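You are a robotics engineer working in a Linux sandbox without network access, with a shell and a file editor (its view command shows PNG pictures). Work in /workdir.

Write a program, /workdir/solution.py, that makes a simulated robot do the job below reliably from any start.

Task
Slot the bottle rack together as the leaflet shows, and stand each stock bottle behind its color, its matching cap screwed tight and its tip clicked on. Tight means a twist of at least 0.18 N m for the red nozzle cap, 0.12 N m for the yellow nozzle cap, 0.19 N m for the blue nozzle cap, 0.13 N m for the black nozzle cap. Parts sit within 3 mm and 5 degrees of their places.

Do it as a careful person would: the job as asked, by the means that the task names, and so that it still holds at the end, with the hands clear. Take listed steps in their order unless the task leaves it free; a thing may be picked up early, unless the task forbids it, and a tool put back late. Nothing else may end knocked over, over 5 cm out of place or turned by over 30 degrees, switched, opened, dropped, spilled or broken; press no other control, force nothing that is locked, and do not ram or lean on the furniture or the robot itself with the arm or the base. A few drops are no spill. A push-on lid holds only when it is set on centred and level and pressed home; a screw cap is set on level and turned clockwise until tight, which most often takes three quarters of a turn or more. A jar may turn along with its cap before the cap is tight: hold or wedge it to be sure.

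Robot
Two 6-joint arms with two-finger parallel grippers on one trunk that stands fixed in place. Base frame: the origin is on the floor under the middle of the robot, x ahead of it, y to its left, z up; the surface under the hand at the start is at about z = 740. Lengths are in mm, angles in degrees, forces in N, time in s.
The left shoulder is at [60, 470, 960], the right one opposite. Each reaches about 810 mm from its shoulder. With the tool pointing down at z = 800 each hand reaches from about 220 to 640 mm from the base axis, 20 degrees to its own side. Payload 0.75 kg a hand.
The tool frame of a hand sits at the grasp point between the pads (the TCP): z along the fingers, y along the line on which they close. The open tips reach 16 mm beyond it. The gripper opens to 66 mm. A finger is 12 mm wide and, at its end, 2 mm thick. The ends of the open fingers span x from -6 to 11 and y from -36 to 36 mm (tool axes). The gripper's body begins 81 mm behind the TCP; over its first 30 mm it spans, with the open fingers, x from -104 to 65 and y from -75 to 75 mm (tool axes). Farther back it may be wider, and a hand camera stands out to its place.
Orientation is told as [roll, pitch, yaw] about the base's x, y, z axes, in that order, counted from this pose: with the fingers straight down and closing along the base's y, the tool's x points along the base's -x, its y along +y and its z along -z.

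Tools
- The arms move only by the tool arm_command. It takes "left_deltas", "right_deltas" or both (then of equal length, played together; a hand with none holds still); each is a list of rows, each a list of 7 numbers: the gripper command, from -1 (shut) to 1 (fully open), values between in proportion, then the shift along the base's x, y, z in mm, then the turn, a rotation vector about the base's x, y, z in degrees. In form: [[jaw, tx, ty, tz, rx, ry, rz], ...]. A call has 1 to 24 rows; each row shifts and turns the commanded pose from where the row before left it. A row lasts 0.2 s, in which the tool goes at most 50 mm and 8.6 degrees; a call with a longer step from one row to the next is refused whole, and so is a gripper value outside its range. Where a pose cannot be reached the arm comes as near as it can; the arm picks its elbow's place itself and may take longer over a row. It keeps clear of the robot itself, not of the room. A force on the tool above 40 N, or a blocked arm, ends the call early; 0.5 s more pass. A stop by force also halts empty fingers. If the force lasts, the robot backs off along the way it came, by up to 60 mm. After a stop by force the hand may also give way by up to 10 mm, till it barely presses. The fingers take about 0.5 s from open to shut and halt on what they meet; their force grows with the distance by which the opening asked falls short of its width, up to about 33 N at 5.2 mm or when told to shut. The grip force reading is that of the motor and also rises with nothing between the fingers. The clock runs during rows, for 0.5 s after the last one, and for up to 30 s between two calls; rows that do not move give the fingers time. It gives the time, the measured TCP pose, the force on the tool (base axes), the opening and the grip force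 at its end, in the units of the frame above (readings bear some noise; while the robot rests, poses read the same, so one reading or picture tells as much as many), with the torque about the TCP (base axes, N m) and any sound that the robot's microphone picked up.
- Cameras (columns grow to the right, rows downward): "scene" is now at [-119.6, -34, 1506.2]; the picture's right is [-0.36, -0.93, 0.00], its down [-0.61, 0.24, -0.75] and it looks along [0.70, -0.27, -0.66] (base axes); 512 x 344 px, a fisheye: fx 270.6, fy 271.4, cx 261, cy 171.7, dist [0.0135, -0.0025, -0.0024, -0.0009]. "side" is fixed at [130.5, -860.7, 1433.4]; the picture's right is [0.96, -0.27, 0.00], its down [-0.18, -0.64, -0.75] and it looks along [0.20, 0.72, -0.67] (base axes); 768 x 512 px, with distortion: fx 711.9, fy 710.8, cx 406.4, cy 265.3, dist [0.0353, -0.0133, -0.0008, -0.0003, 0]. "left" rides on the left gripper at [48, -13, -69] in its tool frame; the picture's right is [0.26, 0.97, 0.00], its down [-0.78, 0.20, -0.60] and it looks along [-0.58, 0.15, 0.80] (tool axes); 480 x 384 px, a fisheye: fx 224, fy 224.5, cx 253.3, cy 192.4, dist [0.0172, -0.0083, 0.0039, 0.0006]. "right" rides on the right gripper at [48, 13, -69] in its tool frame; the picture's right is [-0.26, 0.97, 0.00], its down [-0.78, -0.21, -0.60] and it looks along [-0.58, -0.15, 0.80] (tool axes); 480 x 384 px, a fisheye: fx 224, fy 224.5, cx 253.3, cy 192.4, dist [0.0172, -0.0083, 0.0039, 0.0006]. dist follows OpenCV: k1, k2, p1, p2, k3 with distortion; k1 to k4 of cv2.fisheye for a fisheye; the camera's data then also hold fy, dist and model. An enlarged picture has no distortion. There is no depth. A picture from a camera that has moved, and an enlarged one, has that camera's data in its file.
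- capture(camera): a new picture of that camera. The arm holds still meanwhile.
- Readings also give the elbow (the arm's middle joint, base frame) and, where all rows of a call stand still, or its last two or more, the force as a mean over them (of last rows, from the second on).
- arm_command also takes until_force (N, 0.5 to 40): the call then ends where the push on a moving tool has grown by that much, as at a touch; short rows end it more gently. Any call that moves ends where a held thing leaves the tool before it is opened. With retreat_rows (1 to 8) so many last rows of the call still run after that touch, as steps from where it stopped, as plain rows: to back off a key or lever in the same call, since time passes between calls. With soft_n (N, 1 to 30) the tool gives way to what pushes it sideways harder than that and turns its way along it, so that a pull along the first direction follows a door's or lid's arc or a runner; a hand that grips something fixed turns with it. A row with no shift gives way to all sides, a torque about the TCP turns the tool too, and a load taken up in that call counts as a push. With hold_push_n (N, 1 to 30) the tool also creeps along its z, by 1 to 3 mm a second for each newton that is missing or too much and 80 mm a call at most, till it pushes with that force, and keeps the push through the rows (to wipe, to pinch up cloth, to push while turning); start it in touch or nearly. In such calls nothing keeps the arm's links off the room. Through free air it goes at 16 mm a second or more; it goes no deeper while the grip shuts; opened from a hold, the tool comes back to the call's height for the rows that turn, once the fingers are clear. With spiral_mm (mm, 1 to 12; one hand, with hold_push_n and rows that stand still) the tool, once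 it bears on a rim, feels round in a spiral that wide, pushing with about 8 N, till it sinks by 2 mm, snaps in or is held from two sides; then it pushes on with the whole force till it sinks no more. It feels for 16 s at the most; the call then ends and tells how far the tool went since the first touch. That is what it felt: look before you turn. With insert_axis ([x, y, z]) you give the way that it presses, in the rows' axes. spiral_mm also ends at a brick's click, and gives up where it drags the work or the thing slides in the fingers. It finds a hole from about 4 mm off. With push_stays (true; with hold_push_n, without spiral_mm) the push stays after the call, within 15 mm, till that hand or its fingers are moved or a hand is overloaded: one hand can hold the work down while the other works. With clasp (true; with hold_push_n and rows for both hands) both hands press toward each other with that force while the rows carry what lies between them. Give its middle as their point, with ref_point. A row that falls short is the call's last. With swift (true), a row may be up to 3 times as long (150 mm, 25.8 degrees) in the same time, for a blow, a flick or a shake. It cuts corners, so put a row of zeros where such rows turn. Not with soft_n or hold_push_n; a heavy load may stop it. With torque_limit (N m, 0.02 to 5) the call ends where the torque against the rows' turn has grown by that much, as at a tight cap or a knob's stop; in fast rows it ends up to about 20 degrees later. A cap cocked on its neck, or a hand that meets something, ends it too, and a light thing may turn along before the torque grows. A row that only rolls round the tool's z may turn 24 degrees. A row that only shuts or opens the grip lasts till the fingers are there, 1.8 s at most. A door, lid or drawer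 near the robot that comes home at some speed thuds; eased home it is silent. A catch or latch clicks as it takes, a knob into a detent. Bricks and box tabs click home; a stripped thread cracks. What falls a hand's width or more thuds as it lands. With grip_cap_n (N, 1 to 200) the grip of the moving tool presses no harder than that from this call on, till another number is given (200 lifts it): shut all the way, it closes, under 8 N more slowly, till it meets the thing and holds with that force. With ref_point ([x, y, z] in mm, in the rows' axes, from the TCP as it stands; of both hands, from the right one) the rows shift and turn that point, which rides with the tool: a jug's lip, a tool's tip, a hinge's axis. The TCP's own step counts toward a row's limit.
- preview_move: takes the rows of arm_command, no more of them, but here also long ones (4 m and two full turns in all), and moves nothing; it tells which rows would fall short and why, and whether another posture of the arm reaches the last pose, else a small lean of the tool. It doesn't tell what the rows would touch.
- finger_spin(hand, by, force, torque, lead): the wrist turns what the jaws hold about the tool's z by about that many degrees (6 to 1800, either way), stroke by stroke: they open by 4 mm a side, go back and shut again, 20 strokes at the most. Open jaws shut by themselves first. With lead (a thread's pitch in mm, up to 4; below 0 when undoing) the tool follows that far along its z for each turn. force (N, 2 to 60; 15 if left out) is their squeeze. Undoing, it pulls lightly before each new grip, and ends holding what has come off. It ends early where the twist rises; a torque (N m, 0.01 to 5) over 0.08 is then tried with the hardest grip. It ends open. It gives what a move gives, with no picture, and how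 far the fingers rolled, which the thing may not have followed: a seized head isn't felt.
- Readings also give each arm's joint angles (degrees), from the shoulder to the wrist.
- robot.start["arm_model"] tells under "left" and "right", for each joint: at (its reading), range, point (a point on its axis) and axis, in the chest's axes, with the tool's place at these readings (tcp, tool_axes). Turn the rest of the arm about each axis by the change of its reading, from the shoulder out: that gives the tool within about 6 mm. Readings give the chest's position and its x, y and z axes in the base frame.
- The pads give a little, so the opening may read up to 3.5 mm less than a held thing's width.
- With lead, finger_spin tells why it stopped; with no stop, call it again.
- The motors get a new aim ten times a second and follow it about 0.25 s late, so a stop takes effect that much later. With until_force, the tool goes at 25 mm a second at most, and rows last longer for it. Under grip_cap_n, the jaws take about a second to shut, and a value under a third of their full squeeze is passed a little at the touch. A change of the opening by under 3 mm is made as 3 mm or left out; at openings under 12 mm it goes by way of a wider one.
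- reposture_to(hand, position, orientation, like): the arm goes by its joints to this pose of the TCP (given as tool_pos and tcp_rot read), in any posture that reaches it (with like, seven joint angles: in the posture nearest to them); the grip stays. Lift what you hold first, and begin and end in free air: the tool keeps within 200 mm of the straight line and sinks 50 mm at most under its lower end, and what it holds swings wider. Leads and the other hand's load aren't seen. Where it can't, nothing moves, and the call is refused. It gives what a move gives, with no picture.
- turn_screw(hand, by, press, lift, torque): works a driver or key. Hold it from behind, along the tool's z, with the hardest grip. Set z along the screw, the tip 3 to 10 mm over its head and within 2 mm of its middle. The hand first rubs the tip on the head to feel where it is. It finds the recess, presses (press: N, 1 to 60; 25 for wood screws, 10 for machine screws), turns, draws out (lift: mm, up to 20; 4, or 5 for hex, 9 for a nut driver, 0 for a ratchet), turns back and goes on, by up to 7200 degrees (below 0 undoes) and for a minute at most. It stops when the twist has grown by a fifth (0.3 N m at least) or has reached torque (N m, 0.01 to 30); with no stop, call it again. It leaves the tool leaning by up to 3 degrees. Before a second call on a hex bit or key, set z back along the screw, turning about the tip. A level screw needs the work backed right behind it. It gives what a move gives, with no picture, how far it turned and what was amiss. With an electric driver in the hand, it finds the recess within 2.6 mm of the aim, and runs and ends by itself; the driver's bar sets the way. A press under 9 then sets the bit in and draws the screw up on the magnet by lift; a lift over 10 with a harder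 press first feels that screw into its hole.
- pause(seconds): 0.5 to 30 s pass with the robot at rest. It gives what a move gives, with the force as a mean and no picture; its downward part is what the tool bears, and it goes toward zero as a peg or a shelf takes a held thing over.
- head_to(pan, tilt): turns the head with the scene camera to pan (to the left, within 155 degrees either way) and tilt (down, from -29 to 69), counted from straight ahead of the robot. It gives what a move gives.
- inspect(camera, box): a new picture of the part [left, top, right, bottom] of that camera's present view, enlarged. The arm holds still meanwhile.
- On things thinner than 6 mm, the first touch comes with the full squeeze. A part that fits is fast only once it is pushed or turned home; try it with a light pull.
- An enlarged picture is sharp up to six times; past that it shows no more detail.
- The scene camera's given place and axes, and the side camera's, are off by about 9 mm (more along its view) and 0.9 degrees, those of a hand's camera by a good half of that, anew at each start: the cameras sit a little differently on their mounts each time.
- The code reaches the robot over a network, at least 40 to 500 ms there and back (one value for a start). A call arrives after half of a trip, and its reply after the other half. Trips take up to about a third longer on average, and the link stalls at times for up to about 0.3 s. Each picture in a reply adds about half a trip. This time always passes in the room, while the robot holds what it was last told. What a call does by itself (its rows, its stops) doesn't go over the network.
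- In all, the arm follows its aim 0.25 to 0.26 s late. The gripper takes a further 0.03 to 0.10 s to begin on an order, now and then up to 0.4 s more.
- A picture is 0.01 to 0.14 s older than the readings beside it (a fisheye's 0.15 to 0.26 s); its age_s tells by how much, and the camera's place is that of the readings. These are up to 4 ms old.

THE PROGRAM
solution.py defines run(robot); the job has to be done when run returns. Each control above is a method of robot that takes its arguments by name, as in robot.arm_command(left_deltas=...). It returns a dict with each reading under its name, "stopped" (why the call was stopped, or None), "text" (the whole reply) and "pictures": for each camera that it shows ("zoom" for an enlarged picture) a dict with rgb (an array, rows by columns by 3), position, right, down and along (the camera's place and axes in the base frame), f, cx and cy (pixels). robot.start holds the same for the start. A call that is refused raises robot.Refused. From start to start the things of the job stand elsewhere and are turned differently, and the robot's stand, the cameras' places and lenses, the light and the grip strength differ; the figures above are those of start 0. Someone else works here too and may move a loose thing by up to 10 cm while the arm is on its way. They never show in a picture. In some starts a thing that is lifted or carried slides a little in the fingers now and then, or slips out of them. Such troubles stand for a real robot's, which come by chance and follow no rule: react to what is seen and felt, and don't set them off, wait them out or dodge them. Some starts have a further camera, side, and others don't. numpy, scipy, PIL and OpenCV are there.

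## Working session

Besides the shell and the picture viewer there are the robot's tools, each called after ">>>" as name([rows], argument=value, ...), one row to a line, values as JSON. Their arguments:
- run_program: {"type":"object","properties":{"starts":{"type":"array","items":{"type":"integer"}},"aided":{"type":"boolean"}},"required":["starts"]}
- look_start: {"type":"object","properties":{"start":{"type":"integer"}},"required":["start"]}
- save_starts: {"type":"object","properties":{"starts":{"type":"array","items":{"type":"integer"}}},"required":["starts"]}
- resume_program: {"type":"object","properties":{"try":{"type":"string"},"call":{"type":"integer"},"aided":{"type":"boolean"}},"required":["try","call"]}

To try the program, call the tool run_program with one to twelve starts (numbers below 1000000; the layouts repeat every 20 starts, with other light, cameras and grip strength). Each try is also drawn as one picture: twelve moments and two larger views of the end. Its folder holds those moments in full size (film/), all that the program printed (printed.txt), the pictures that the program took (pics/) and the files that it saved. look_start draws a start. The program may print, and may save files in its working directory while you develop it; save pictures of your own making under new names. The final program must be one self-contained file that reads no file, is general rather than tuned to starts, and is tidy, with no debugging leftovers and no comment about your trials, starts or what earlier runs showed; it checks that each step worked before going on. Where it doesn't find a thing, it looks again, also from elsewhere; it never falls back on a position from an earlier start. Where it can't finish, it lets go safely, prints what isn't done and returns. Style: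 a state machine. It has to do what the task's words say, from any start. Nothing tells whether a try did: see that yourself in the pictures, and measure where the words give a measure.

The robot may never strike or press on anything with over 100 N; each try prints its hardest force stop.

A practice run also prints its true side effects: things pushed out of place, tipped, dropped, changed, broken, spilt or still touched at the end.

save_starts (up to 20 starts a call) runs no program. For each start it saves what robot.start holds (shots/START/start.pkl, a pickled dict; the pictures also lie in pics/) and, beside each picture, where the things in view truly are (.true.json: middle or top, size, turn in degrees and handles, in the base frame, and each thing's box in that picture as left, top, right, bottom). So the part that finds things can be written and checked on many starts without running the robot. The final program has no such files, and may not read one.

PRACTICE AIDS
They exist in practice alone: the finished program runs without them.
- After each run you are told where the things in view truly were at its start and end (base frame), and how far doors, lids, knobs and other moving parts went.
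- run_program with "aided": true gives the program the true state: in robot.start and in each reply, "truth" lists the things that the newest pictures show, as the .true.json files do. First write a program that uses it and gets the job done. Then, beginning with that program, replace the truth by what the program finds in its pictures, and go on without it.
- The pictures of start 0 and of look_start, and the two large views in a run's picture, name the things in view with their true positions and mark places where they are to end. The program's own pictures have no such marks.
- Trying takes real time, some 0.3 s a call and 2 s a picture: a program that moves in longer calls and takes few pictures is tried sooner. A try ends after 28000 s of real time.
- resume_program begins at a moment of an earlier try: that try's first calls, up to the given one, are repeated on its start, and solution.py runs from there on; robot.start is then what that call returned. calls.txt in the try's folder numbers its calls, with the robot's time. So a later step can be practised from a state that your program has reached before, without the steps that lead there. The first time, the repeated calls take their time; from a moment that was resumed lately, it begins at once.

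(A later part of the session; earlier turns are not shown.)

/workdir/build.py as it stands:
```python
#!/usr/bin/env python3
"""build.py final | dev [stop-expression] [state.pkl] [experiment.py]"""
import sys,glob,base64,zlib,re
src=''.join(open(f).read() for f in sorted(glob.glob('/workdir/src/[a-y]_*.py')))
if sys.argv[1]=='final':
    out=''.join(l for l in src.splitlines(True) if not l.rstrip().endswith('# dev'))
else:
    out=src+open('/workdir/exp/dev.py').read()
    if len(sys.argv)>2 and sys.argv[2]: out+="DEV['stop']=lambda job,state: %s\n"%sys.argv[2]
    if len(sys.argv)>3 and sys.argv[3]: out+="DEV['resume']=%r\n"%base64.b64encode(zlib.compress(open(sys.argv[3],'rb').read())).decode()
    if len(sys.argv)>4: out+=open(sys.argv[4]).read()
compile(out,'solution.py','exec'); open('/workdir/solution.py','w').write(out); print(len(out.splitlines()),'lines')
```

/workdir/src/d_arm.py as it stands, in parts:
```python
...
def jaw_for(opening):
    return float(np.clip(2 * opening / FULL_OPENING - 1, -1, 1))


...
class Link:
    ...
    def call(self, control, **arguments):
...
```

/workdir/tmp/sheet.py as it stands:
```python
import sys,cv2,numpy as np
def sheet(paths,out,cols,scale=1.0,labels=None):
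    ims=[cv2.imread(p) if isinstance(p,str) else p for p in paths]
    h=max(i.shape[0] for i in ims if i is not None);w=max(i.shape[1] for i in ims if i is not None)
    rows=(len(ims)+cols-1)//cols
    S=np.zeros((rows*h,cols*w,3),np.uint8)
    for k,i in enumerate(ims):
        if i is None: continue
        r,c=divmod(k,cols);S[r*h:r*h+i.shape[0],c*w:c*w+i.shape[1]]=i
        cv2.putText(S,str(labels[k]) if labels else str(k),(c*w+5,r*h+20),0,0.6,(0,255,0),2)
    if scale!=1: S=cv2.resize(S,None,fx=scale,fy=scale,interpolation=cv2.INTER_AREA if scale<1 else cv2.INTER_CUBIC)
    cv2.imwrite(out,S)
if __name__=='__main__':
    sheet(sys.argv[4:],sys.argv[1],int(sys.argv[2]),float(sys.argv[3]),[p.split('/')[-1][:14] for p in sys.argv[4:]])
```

```bash
cd /workdir && sed -n 1,245p src/b_shapes.py | grep -n -i -A14 "finger\|^CAP\|def cap" | head -120
```

```text
156:def fingers_shape(opening, margin=0.0):
157:    """Both fingers in the tool's frame, fattened outward by `margin`."""
158-    pieces, edges = [], []
159-    for side in (-1, 1):
160-        def section(back):
161-            inner = opening / 2 - 0.2 + 0.09 * back
162-            outer = inner + 1.15 + 0.303 * back
163-            near, far = 8.93 + 0.216 * back, -1.0 - 0.343 * back
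164:            return [(x, side * y, FINGER_END - back) for x, y in ((near, inner), (far, inner), (far, outer), (near, outer))]
165-
166-        end = section(0)
167-        knuckle = [(x, side * (opening / 2 + y), z) for y in (4.5, 27)
168-                   for x, z in ((18, -27), (30, -41), (33.5, -48), (30, -56), (24, -80), (-24, -80), (-24, -45))]
169-        for corners in (end + section(66), knuckle):
170-            pieces.append([(*p[:3], p[3] + (margin if p[1] * side > -0.9 else 0)) for p in hull_planes(corners)])
171-        edges += [(end[0], end[1]), (end[3], section(30)[3]), (end[1], section(52)[1])]
172-    shape = Faceted(BLACK, pieces, edges, step=1.0)
173-    shape.middle, shape.radius = vec(0, 0, -30), 200.0
174-    return shape
175-
176-
177-@functools.lru_cache(maxsize=64)
178-def hand_beads(opening):
179:    """Balls (x, y, z, radius) that fill the fingers, the gripper's body and the camera, in the tool's frame."""
180-    beads = []
181-    for back in (1, 6, 11, 17, 24, 32, 41, 51, 62):
182-        r = 0.6 + 0.15 * back
183-        across = np.linspace(-1 - 0.343 * back + r, 8.9 + 0.216 * back - r, 3)
184:        beads += [(x, side * (opening / 2 + 0.09 * back + r), FINGER_END - back, r) for x in across for side in (-1, 1)]
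185-    knuckles = ((8, -34), (22, -48), (0, -52), (-14, -54), (16, -68), (-14, -70))
186-    beads += [(x, side * (opening / 2 + 16), z, 12) for x, z in knuckles for side in (-1, 1)]
187-    beads += [(x, y, -88, 13) for x in (-14, 14) for y in np.linspace(-64, 64, 8)]
188-    beads += [(x, y, z, 16) for x, z in ((-52, -122), (-74, -118), (-95, -114)) for y in (-10, 10)]
189-    beads += [(x, 0, z, 14) for x, z in ((-35, -97), (-60, -97), (-90, -95))]
190-    beads += [(54, y, -77, 13) for y in (-15, 0, 15)]
191-    return np.array(beads + [(0, 0, z, 40) for z in (-120, -160, -200)], float)
192-
193-
194:FINGER_END, FINGER_MIDDLE = 16.0, 4.0
195-PITCH, SLOT, HALF_SPAN = 57.0, 6.8, 28.5
196-FLOOR_TOP, GROOVE_FLOOR, RACK_TOP = 12.0, 9.0, 62.0
197-STATIONS = [PITCH * k for k in range(-2, 3)]
198-CELLS = {name: PITCH * (k - 1.5) for k, name in enumerate(COLORS)}
199-DIVIDER_HEIGHT, RAIL_HEIGHT, BOTTLE_HEIGHT, CAP_HEIGHT, TIP_HEIGHT = 53.0, 50.0, 106.0, 33.5, 18.7
200-
201-
202-def rack_base_shape():
203-    floor = notched_plate(132, (-48, 48), (0, FLOOR_TOP), top=[(x, SLOT, FLOOR_TOP - GROOVE_FLOOR) for x in STATIONS])
204-    wall = notched_plate(132, (HALF_SPAN - 3, HALF_SPAN + 3), (FLOOR_TOP, RACK_TOP), top=[(x, SLOT, 25.7) for x in STATIONS])
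205-    blocks = [((-132, -48, 0), (132, 48, FLOOR_TOP)), ((-132, HALF_SPAN - 3, 0), (132, HALF_SPAN + 3, RACK_TOP))]
206-    return Faceted(PINE, floor[0] + wall[0], floor[1] + wall[1], blocks)
207-
208-
--
231:def cap_shape(c):
232-    return Turned(c, [(0, 0, c, 0), (16.2, 0, c, 1), (16.2, 13, c, 1), (7.2, 13, c, 0), (4.6, 18.5, c, 0), (3, 18.5, c, 0),
233-                      (3, 27, c, 0), (1.7, CAP_HEIGHT, c, 1), (0, CAP_HEIGHT, c, 0)],
234-                  [(16.3, 13), (7, 18.5), (3, CAP_HEIGHT)], step=0.6)
235-
236-
237-def tip_shape(c):
238-    return Turned(c, [(0, 0, c, 0), (6.25, 0, c, 1), (6.25, 15, c, 0), (5.6, 17, c, 0), (4.2, TIP_HEIGHT - 0.2, c, 1),
239-                      (0, TIP_HEIGHT, c, 0)], [(6.25, TIP_HEIGHT)], step=0.5)
240-
241-
242-BASE, DIVIDER, RAIL = rack_base_shape(), divider_shape(), rail_shape()
243-BOTTLE = {name: bottle_shape(c) for name, c in COLORS.items()}
244:CAP = {name: cap_shape(c) for name, c in COLORS.items()}
245-TIP = {name: tip_shape(c) for name, c in COLORS.items()}
```

```bash
cd /workdir && ls runs/034_start203/pics | sed -n '/06[45]/p' | head; python3 tmp/sheet.py tmp/s1.png 2 0.8 runs/034_start203/o0640.jpg runs/034_start203/o0651.jpg runs/034_start217/o1082.jpg runs/034_start217/o1099.jpg
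```

```text
(no output)
```

View /workdir/tmp/s1.png

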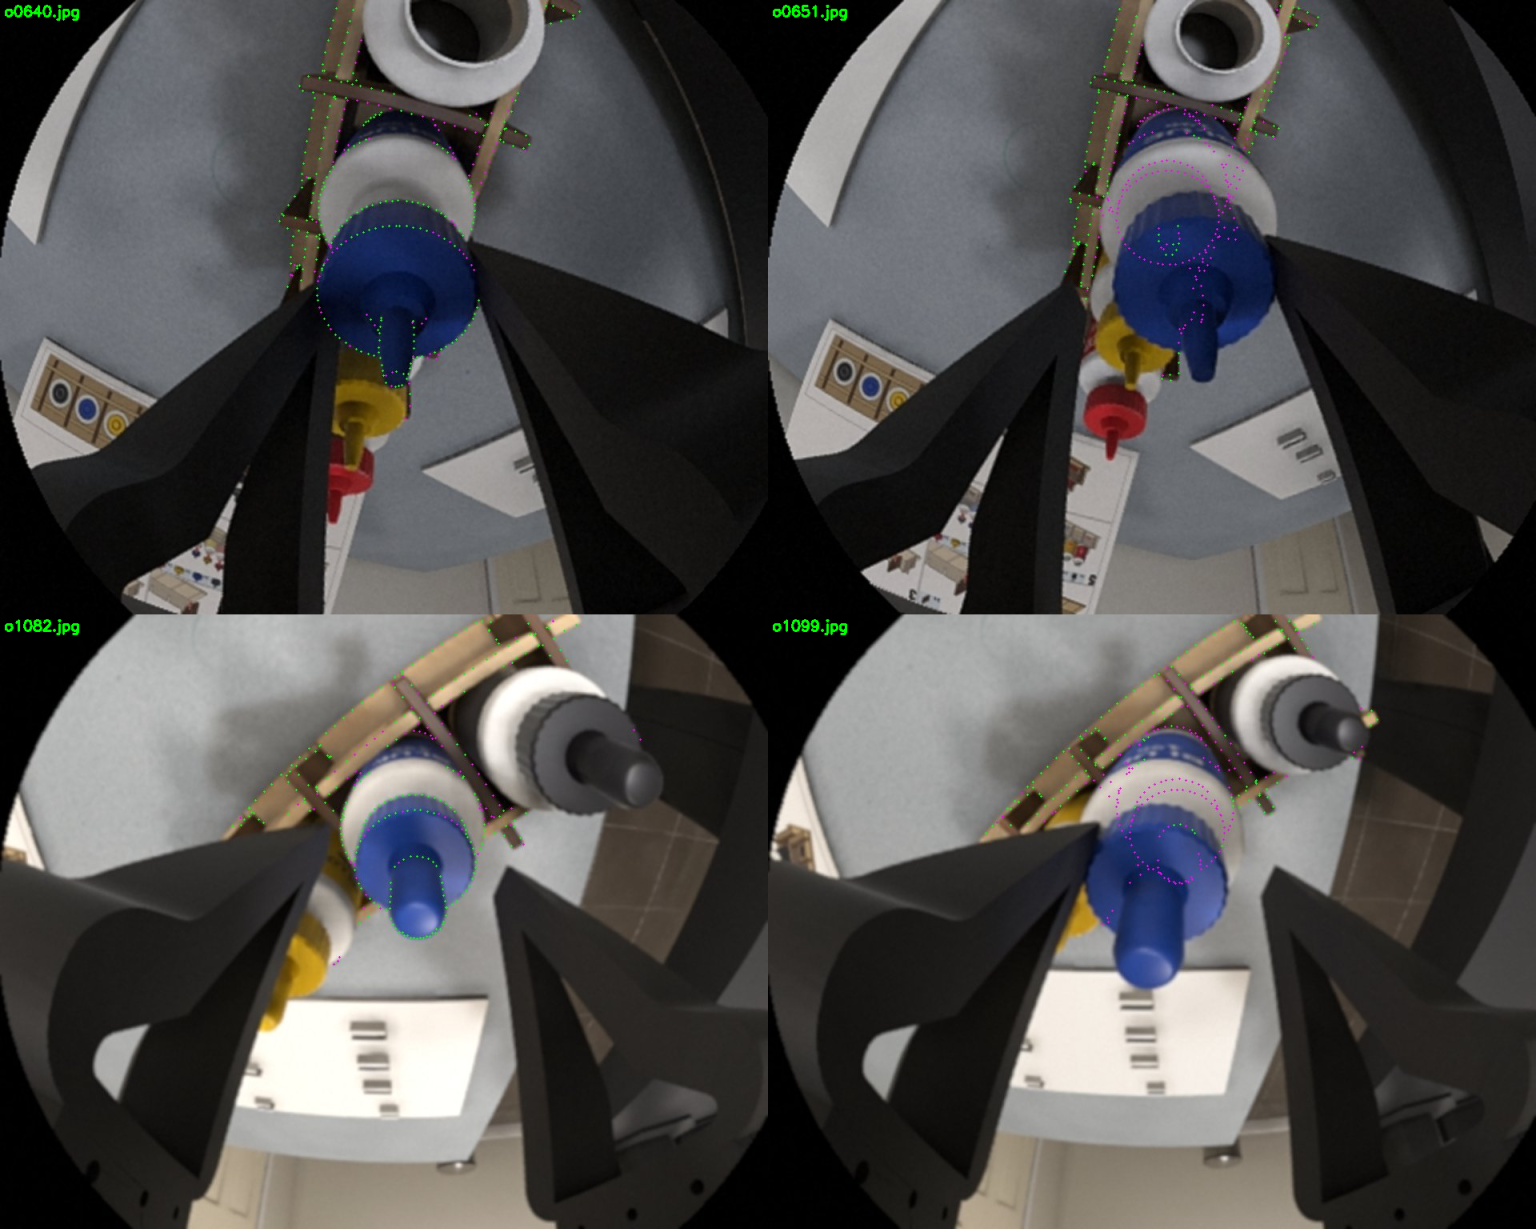

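```bash
cd /workdir && ls runs/034_start203/pics | tail -3; df -h /workdir | tail -1; cat > exp/e1.py <<'EOF'
def experiment(job, state):
    arm = job.hands.right; link = job.link
    def snap(name):
        r = link.call("capture", camera="right"); p = r["pictures"]["right"]
        z = link.call("inspect", camera="right", box=[160, 80, 360, 240])["pictures"]["zoom"]
        cv2.imwrite(name + ".jpg", z["rgb"][:, :, ::-1])
        print(name, link.reading["right_tool_pos"], link.reading["right_force"], link.reading["right_opening"], link.reading["right_grip_force"])
    def rows(*r): link.call("arm_command", right_deltas=[list(map(float, x)) for x in r])
    snap("a0")
    j = jaw_for(44.4)
    rows([j, 0, 0, 0, 0, 0, 0]); snap("a1")
    rows([j, 0, 0, 4, 0, 0, 0], [j, 0, 0, 4, 0, 0, 0], [j, 0, 0, 0, 0, 0, 0]); snap("a2")
    rows([j, 0, 0, 4, 0, 0, 0], [j, 0, 0, 4, 0, 0, 0], [j, 0, 0, 0, 0, 0, 0]); snap("a3")
    rows([j, 0, 0, -4, 0, 0, 0], [j, 0, 0, -4, 0, 0, 0], [j, 0, 0, -4, 0, 0, 0],[j, 0, 0, -4, 0, 0, 0], [j, 0, 0, 0, 0, 0, 0]); snap("a4")
    rows([1, 0, 0, 0, 0, 0, 0]); snap("a5")
    rows([1, 0, 0, 5, 0, 0, 0], [1, 0, 0, 5, 0, 0, 0], [1, 0, 0, 5, 0, 0, 0], [1, 0, 0, 0, 0, 0, 0]); snap("a6")
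EOF
./build.py dev "" runs/034_start203/state_0636.pkl exp/e1.py
```

```text
912_right.png
920_right.json
920_right.png
/dev/vda        252G  5.7G   76G   7% /
2752 lines
```

>>> resume_program(try="034_start203", call=647)

```text
start 203: the program ran to its end; ended at 997 s after 20 calls; force stops 0; side effects: none; picture: runs/035_start203/film.png
truly, at the start (base frame, mm): bottle rack base middle [333.0, 15.0, 771.0], turned -142.0 degrees; labeled front rail middle [381.0, 473.0, 773.0], turned -5.0 degrees; slotted divider middle [300.0, 410.0, 774.0], turned -95.0 degrees; slotted divider middle [295.0, 355.0, 774.0], turned -95.0 degrees; slotted divider middle [290.0, 300.0, 774.0], turned -95.0 degrees; slotted divider middle [447.0, 371.0, 774.0], turned -95.0 degrees; slotted divider middle [442.0, 316.0, 774.0], turned -95.0 degrees; red stock bottle middle [515.0, -280.0, 801.0], turned -95.0 degrees; yellow stock bottle middle [431.0, -272.0, 801.0], turned -95.0 degrees; blue stock bottle middle [506.0, -380.0, 801.0], turned -95.0 degrees; black stock bottle middle [421.0, -372.0, 801.0], turned -95.0 degrees; red nozzle cap middle [334.0, -283.0, 765.0], turned -95.0 degrees; red nozzle tip middle [242.0, -408.0, 754.0], turned -166.0 degrees; yellow nozzle cap middle [323.0, -403.0, 765.0], turned -95.0 degrees; yellow nozzle tip middle [249.0, -335.0, 757.0], turned -95.0 degrees; blue nozzle cap middle [340.0, -223.0, 765.0], turned -95.0 degrees
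truly, at the end (base frame, mm): bottle rack base middle [342.0, 5.0, 771.0], turned -150.0 degrees; labeled front rail middle [328.0, 30.0, 777.0], turned -150.0 degrees; slotted divider middle [244.0, -52.0, 775.0], turned -150.0 degrees; slotted divider middle [343.0, 5.0, 775.0], turned -150.0 degrees; slotted divider middle [392.0, 34.0, 775.0], turned -150.0 degrees; slotted divider middle [293.0, -23.0, 775.0], turned -150.0 degrees; slotted divider middle [441.0, 62.0, 775.0], turned -150.0 degrees; red stock bottle middle [417.0, 50.0, 805.0], turned 167.0 degrees; yellow stock bottle middle [368.0, 22.0, 805.0], turned -61.0 degrees; blue stock bottle middle [318.0, -9.0, 805.0], turned -49.0 degrees; black stock bottle middle [268.0, -37.0, 805.0], turned -54.0 degrees; red nozzle cap middle [417.0, 50.0, 869.0], turned 145.0 degrees; red nozzle tip middle [242.0, -408.0, 754.0], turned -168.0 degrees; yellow nozzle cap middle [368.0, 22.0, 869.0], turned 163.0 degrees; yellow nozzle tip middle [249.0, -335.0, 757.0], turned -95.0 degrees; blue nozzle cap middle [318.0, -9.0, 869.0], turned -78.0 degrees
a0 [322.4, -6.8, 868.7] [-0.9, 0.2, -0.6] 31.2 23.4
a1 [322.5, -6.0, 868.8] [2.9, 4.2, -0.9] 44.2 0.1
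a2 [321.3, -8.2, 870.9] [-1.8, -3.9, -3.6] 44.2 0.0
a3 [321.3, -8.4, 875.6] [-0.1, -0.5, -4.7] 44.2 0.0
a4 [323.7, -4.0, 873.1] [4.3, 6.9, 0.6] 44.2 0.0
a5 [324.2, -4.5, 872.6] [3.6, 5.8, 2.0] 65.9 0.0
a6 [322.5, -7.8, 876.4] [0.6, 1.3, -3.9] 65.9 0.0
```

```bash
cd /workdir && python3 tmp/sheet.py tmp/s1.png 4 0.5 runs/035_start203/a[0-6].jpg
```

```text
(no output)
```

View /workdir/tmp/s1.png

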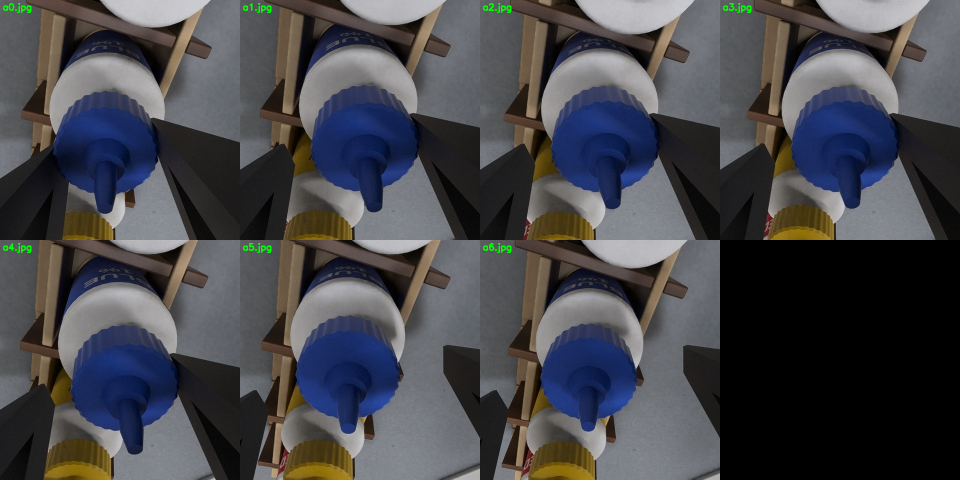

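```bash
cd /workdir && cat > exp/e1.py <<'EOF'
def experiment(job, state):
    link = job.link; side = SIDE
    def snap(name):
        z = link.call("inspect", camera=side, box=[160, 80, 360, 240])["pictures"]["zoom"]
        cv2.imwrite(name + ".jpg", z["rgb"][:, :, ::-1])
        print(name, link.reading[side + "_tool_pos"], link.reading[side + "_force"], link.reading[side + "_opening"], link.reading[side + "_grip_force"])
    def rows(*r): link.call("arm_command", **{side + "_deltas": [list(map(float, x)) for x in r]})
    snap("a0")
    for k, o in enumerate((38, 44.4, 50, 55, 60, 66), 1):
        rows([jaw_for(o), 0, 0, 0, 0, 0, 0]); snap("a%d" % k)
SIDE = "right"
EOF
./build.py dev "" runs/034_start203/state_0636.pkl exp/e1.py; sed -n '1088,1100p' runs/034_start217/calls.txt
```

```text
2747 lines
1088 1792.0 s arm_command
1089 1793.0 s arm_command
1090 1794.2 s arm_command
1091 1795.8 s arm_command
1092 1796.8 s arm_command
1093 1798.1 s arm_command
1094 1799.3 s arm_command
1095 1800.5 s arm_command
1096 1802.1 s arm_command
1097 1803.5 s arm_command
1098 1804.9 s arm_command
1099 1805.2 s capture
1100 1807.7 s arm_command
```

>>> resume_program(try="034_start203", call=647)

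```text
start 203: the program ran to its end; ended at 994 s after 13 calls; force stops 0; side effects: none; picture: runs/036_start203/film.png
truly, at the start (base frame, mm): bottle rack base middle [333.0, 15.0, 771.0], turned -142.0 degrees; labeled front rail middle [381.0, 473.0, 773.0], turned -5.0 degrees; slotted divider middle [300.0, 410.0, 774.0], turned -95.0 degrees; slotted divider middle [295.0, 355.0, 774.0], turned -95.0 degrees; slotted divider middle [290.0, 300.0, 774.0], turned -95.0 degrees; slotted divider middle [447.0, 371.0, 774.0], turned -95.0 degrees; slotted divider middle [442.0, 316.0, 774.0], turned -95.0 degrees; red stock bottle middle [515.0, -280.0, 801.0], turned -95.0 degrees; yellow stock bottle middle [431.0, -272.0, 801.0], turned -95.0 degrees; blue stock bottle middle [506.0, -380.0, 801.0], turned -95.0 degrees; black stock bottle middle [421.0, -372.0, 801.0], turned -95.0 degrees; red nozzle cap middle [334.0, -283.0, 765.0], turned -95.0 degrees; red nozzle tip middle [242.0, -408.0, 754.0], turned -166.0 degrees; yellow nozzle cap middle [323.0, -403.0, 765.0], turned -95.0 degrees; yellow nozzle tip middle [249.0, -335.0, 757.0], turned -95.0 degrees; blue nozzle cap middle [340.0, -223.0, 765.0], turned -95.0 degrees
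truly, at the end (base frame, mm): bottle rack base middle [342.0, 5.0, 771.0], turned -150.0 degrees; labeled front rail middle [328.0, 30.0, 777.0], turned -150.0 degrees; slotted divider middle [244.0, -52.0, 775.0], turned -150.0 degrees; slotted divider middle [343.0, 5.0, 775.0], turned -150.0 degrees; slotted divider middle [392.0, 34.0, 775.0], turned -150.0 degrees; slotted divider middle [293.0, -23.0, 775.0], turned -150.0 degrees; slotted divider middle [441.0, 62.0, 775.0], turned -150.0 degrees; red stock bottle middle [417.0, 50.0, 805.0], turned 167.0 degrees; yellow stock bottle middle [368.0, 22.0, 805.0], turned -61.0 degrees; blue stock bottle middle [318.0, -10.0, 805.0], turned -45.0 degrees; black stock bottle middle [268.0, -37.0, 805.0], turned -54.0 degrees; red nozzle cap middle [417.0, 50.0, 869.0], turned 145.0 degrees; red nozzle tip middle [242.0, -408.0, 754.0], turned -168.0 degrees; yellow nozzle cap middle [368.0, 22.0, 869.0], turned 163.0 degrees; yellow nozzle tip middle [249.0, -335.0, 757.0], turned -95.0 degrees; blue nozzle cap middle [318.0, -10.0, 869.0], turned -74.0 degrees
a0 [322.4, -6.8, 868.7] [-0.9, 0.2, -0.6] 31.2 23.4
a1 [322.6, -6.0, 868.8] [2.9, 4.7, -0.7] 38.2 0.2
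a2 [322.6, -6.1, 868.9] [2.3, 4.4, -1.1] 44.2 0.0
a3 [322.7, -6.1, 868.9] [2.7, 4.2, -0.6] 50.3 0.1
a4 [322.7, -6.2, 869.0] [2.0, 4.3, -1.7] 55.2 0.2
a5 [322.7, -6.3, 869.0] [1.6, 5.6, -0.2] 60.1 0.1
a6 [322.7, -6.3, 869.1] [2.5, 4.4, -1.0] 65.9 0.1
```

```bash
cd /workdir && python3 tmp/sheet.py tmp/s1.png 4 0.7 runs/036_start203/a[0-6].jpg; sed -i 's/^SIDE = "right"/SIDE = "left"/' exp/e1.py; ./build.py dev "" runs/034_start217/state_1080.pkl exp/e1.py
```

```text
2747 lines
```

View /workdir/tmp/s1.png

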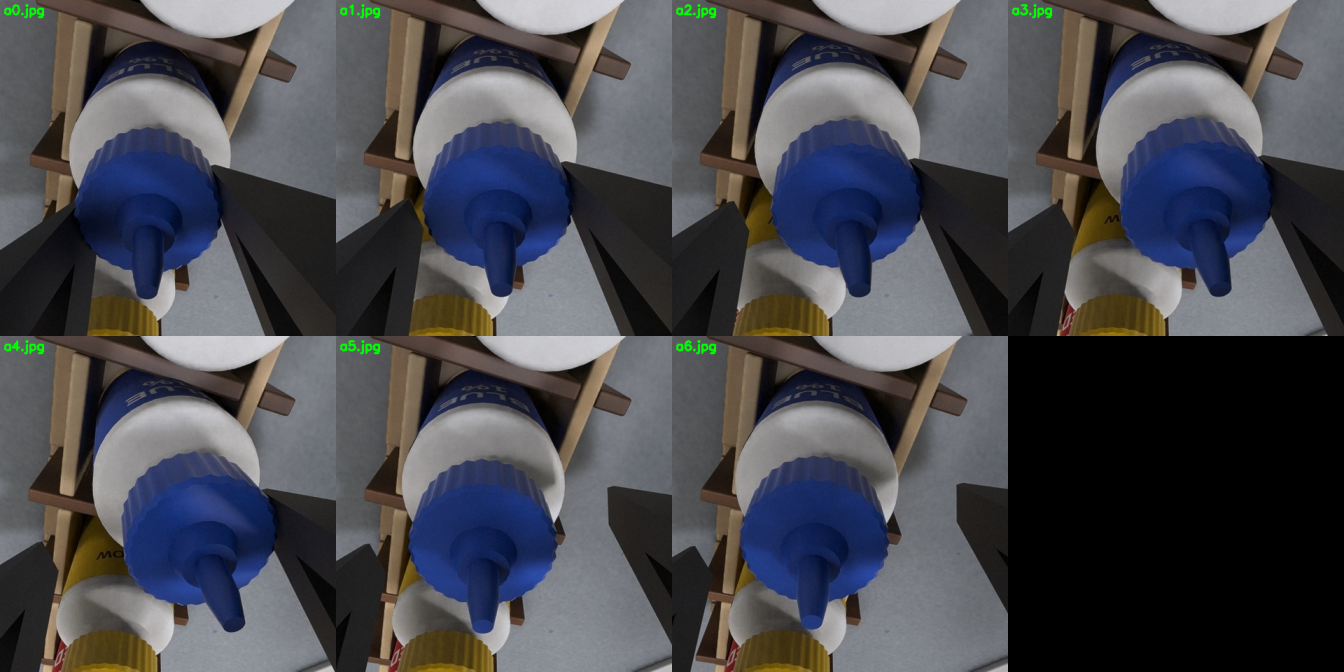

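>>> resume_program(try="034_start217", call=1094)

```text
start 217: the program ran to its end; ended at 1809 s after 13 calls; force stops 0; side effects: none; picture: runs/037_start217/film.png
truly, at the start (base frame, mm): bottle rack base middle [450.0, 40.0, 771.0], turned 83.0 degrees; labeled front rail middle [491.0, 428.0, 773.0], turned 1.0 degrees; slotted divider middle [418.0, 357.0, 774.0], turned -89.0 degrees; slotted divider middle [419.0, 302.0, 774.0], turned -89.0 degrees; slotted divider middle [420.0, 247.0, 774.0], turned -89.0 degrees; slotted divider middle [568.0, 335.0, 774.0], turned -89.0 degrees; slotted divider middle [569.0, 280.0, 774.0], turned -89.0 degrees; red stock bottle middle [613.0, -256.0, 801.0], turned -91.0 degrees; yellow stock bottle middle [528.0, -255.0, 801.0], turned -91.0 degrees; blue stock bottle middle [611.0, -356.0, 801.0], turned -91.0 degrees; black stock bottle middle [526.0, -355.0, 801.0], turned -91.0 degrees; red nozzle cap middle [431.0, -261.0, 765.0], turned 174.0 degrees; red nozzle tip middle [350.0, -391.0, 757.0], turned -91.0 degrees; yellow nozzle cap middle [430.0, -393.0, 765.0], turned -91.0 degrees; yellow nozzle tip middle [351.0, -331.0, 757.0], turned -91.0 degrees; blue nozzle cap middle [434.0, -213.0, 765.0], turned -91.0 degrees
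truly, at the end (base frame, mm): bottle rack base middle [410.0, 46.0, 771.0], turned -142.0 degrees; labeled front rail middle [392.0, 69.0, 777.0], turned -142.0 degrees; slotted divider middle [365.0, 11.0, 775.0], turned -142.0 degrees; slotted divider middle [454.0, 82.0, 775.0], turned -142.0 degrees; slotted divider middle [499.0, 117.0, 775.0], turned -142.0 degrees; slotted divider middle [320.0, -24.0, 775.0], turned -142.0 degrees; slotted divider middle [410.0, 46.0, 775.0], turned -142.0 degrees; red stock bottle middle [476.0, 99.0, 805.0], turned -20.0 degrees; yellow stock bottle middle [432.0, 63.0, 805.0], turned -50.0 degrees; blue stock bottle middle [385.0, 29.0, 805.0], turned -178.0 degrees; black stock bottle middle [344.0, -7.0, 805.0], turned -176.0 degrees; red nozzle cap middle [476.0, 99.0, 864.0], turned -8.0 degrees; red nozzle tip middle [476.0, 99.0, 875.0], turned 172.0 degrees; yellow nozzle cap middle [432.0, 63.0, 864.0], turned -171.0 degrees; yellow nozzle tip middle [432.0, 63.0, 875.0], turned 157.0 degrees; blue nozzle cap middle [385.0, 29.0, 864.0], turned 22.0 degrees
a0 [385.0, 25.4, 864.2] [0.2, 0.7, -1.3] 31.5 33.0
a1 [384.7, 25.3, 864.4] [-1.0, 1.7, -0.5] 38.4 0.1
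a2 [384.3, 25.1, 864.8] [-2.4, 0.8, -2.2] 44.5 0.1
a3 [383.8, 24.9, 865.0] [-3.8, 5.9, -2.0] 50.3 0.0
a4 [383.9, 24.9, 865.1] [-3.8, 4.7, -1.1] 55.2 0.1
a5 [384.7, 23.7, 864.6] [4.8, -7.1, -0.9] 60.3 0.1
a6 [384.7, 23.8, 864.6] [4.7, -7.4, 0.0] 66.0 0.0
```

```bash
cd /workdir && python3 tmp/sheet.py tmp/s1.png 4 0.7 runs/037_start217/a[0-6].jpg
```

```text
(no output)
```

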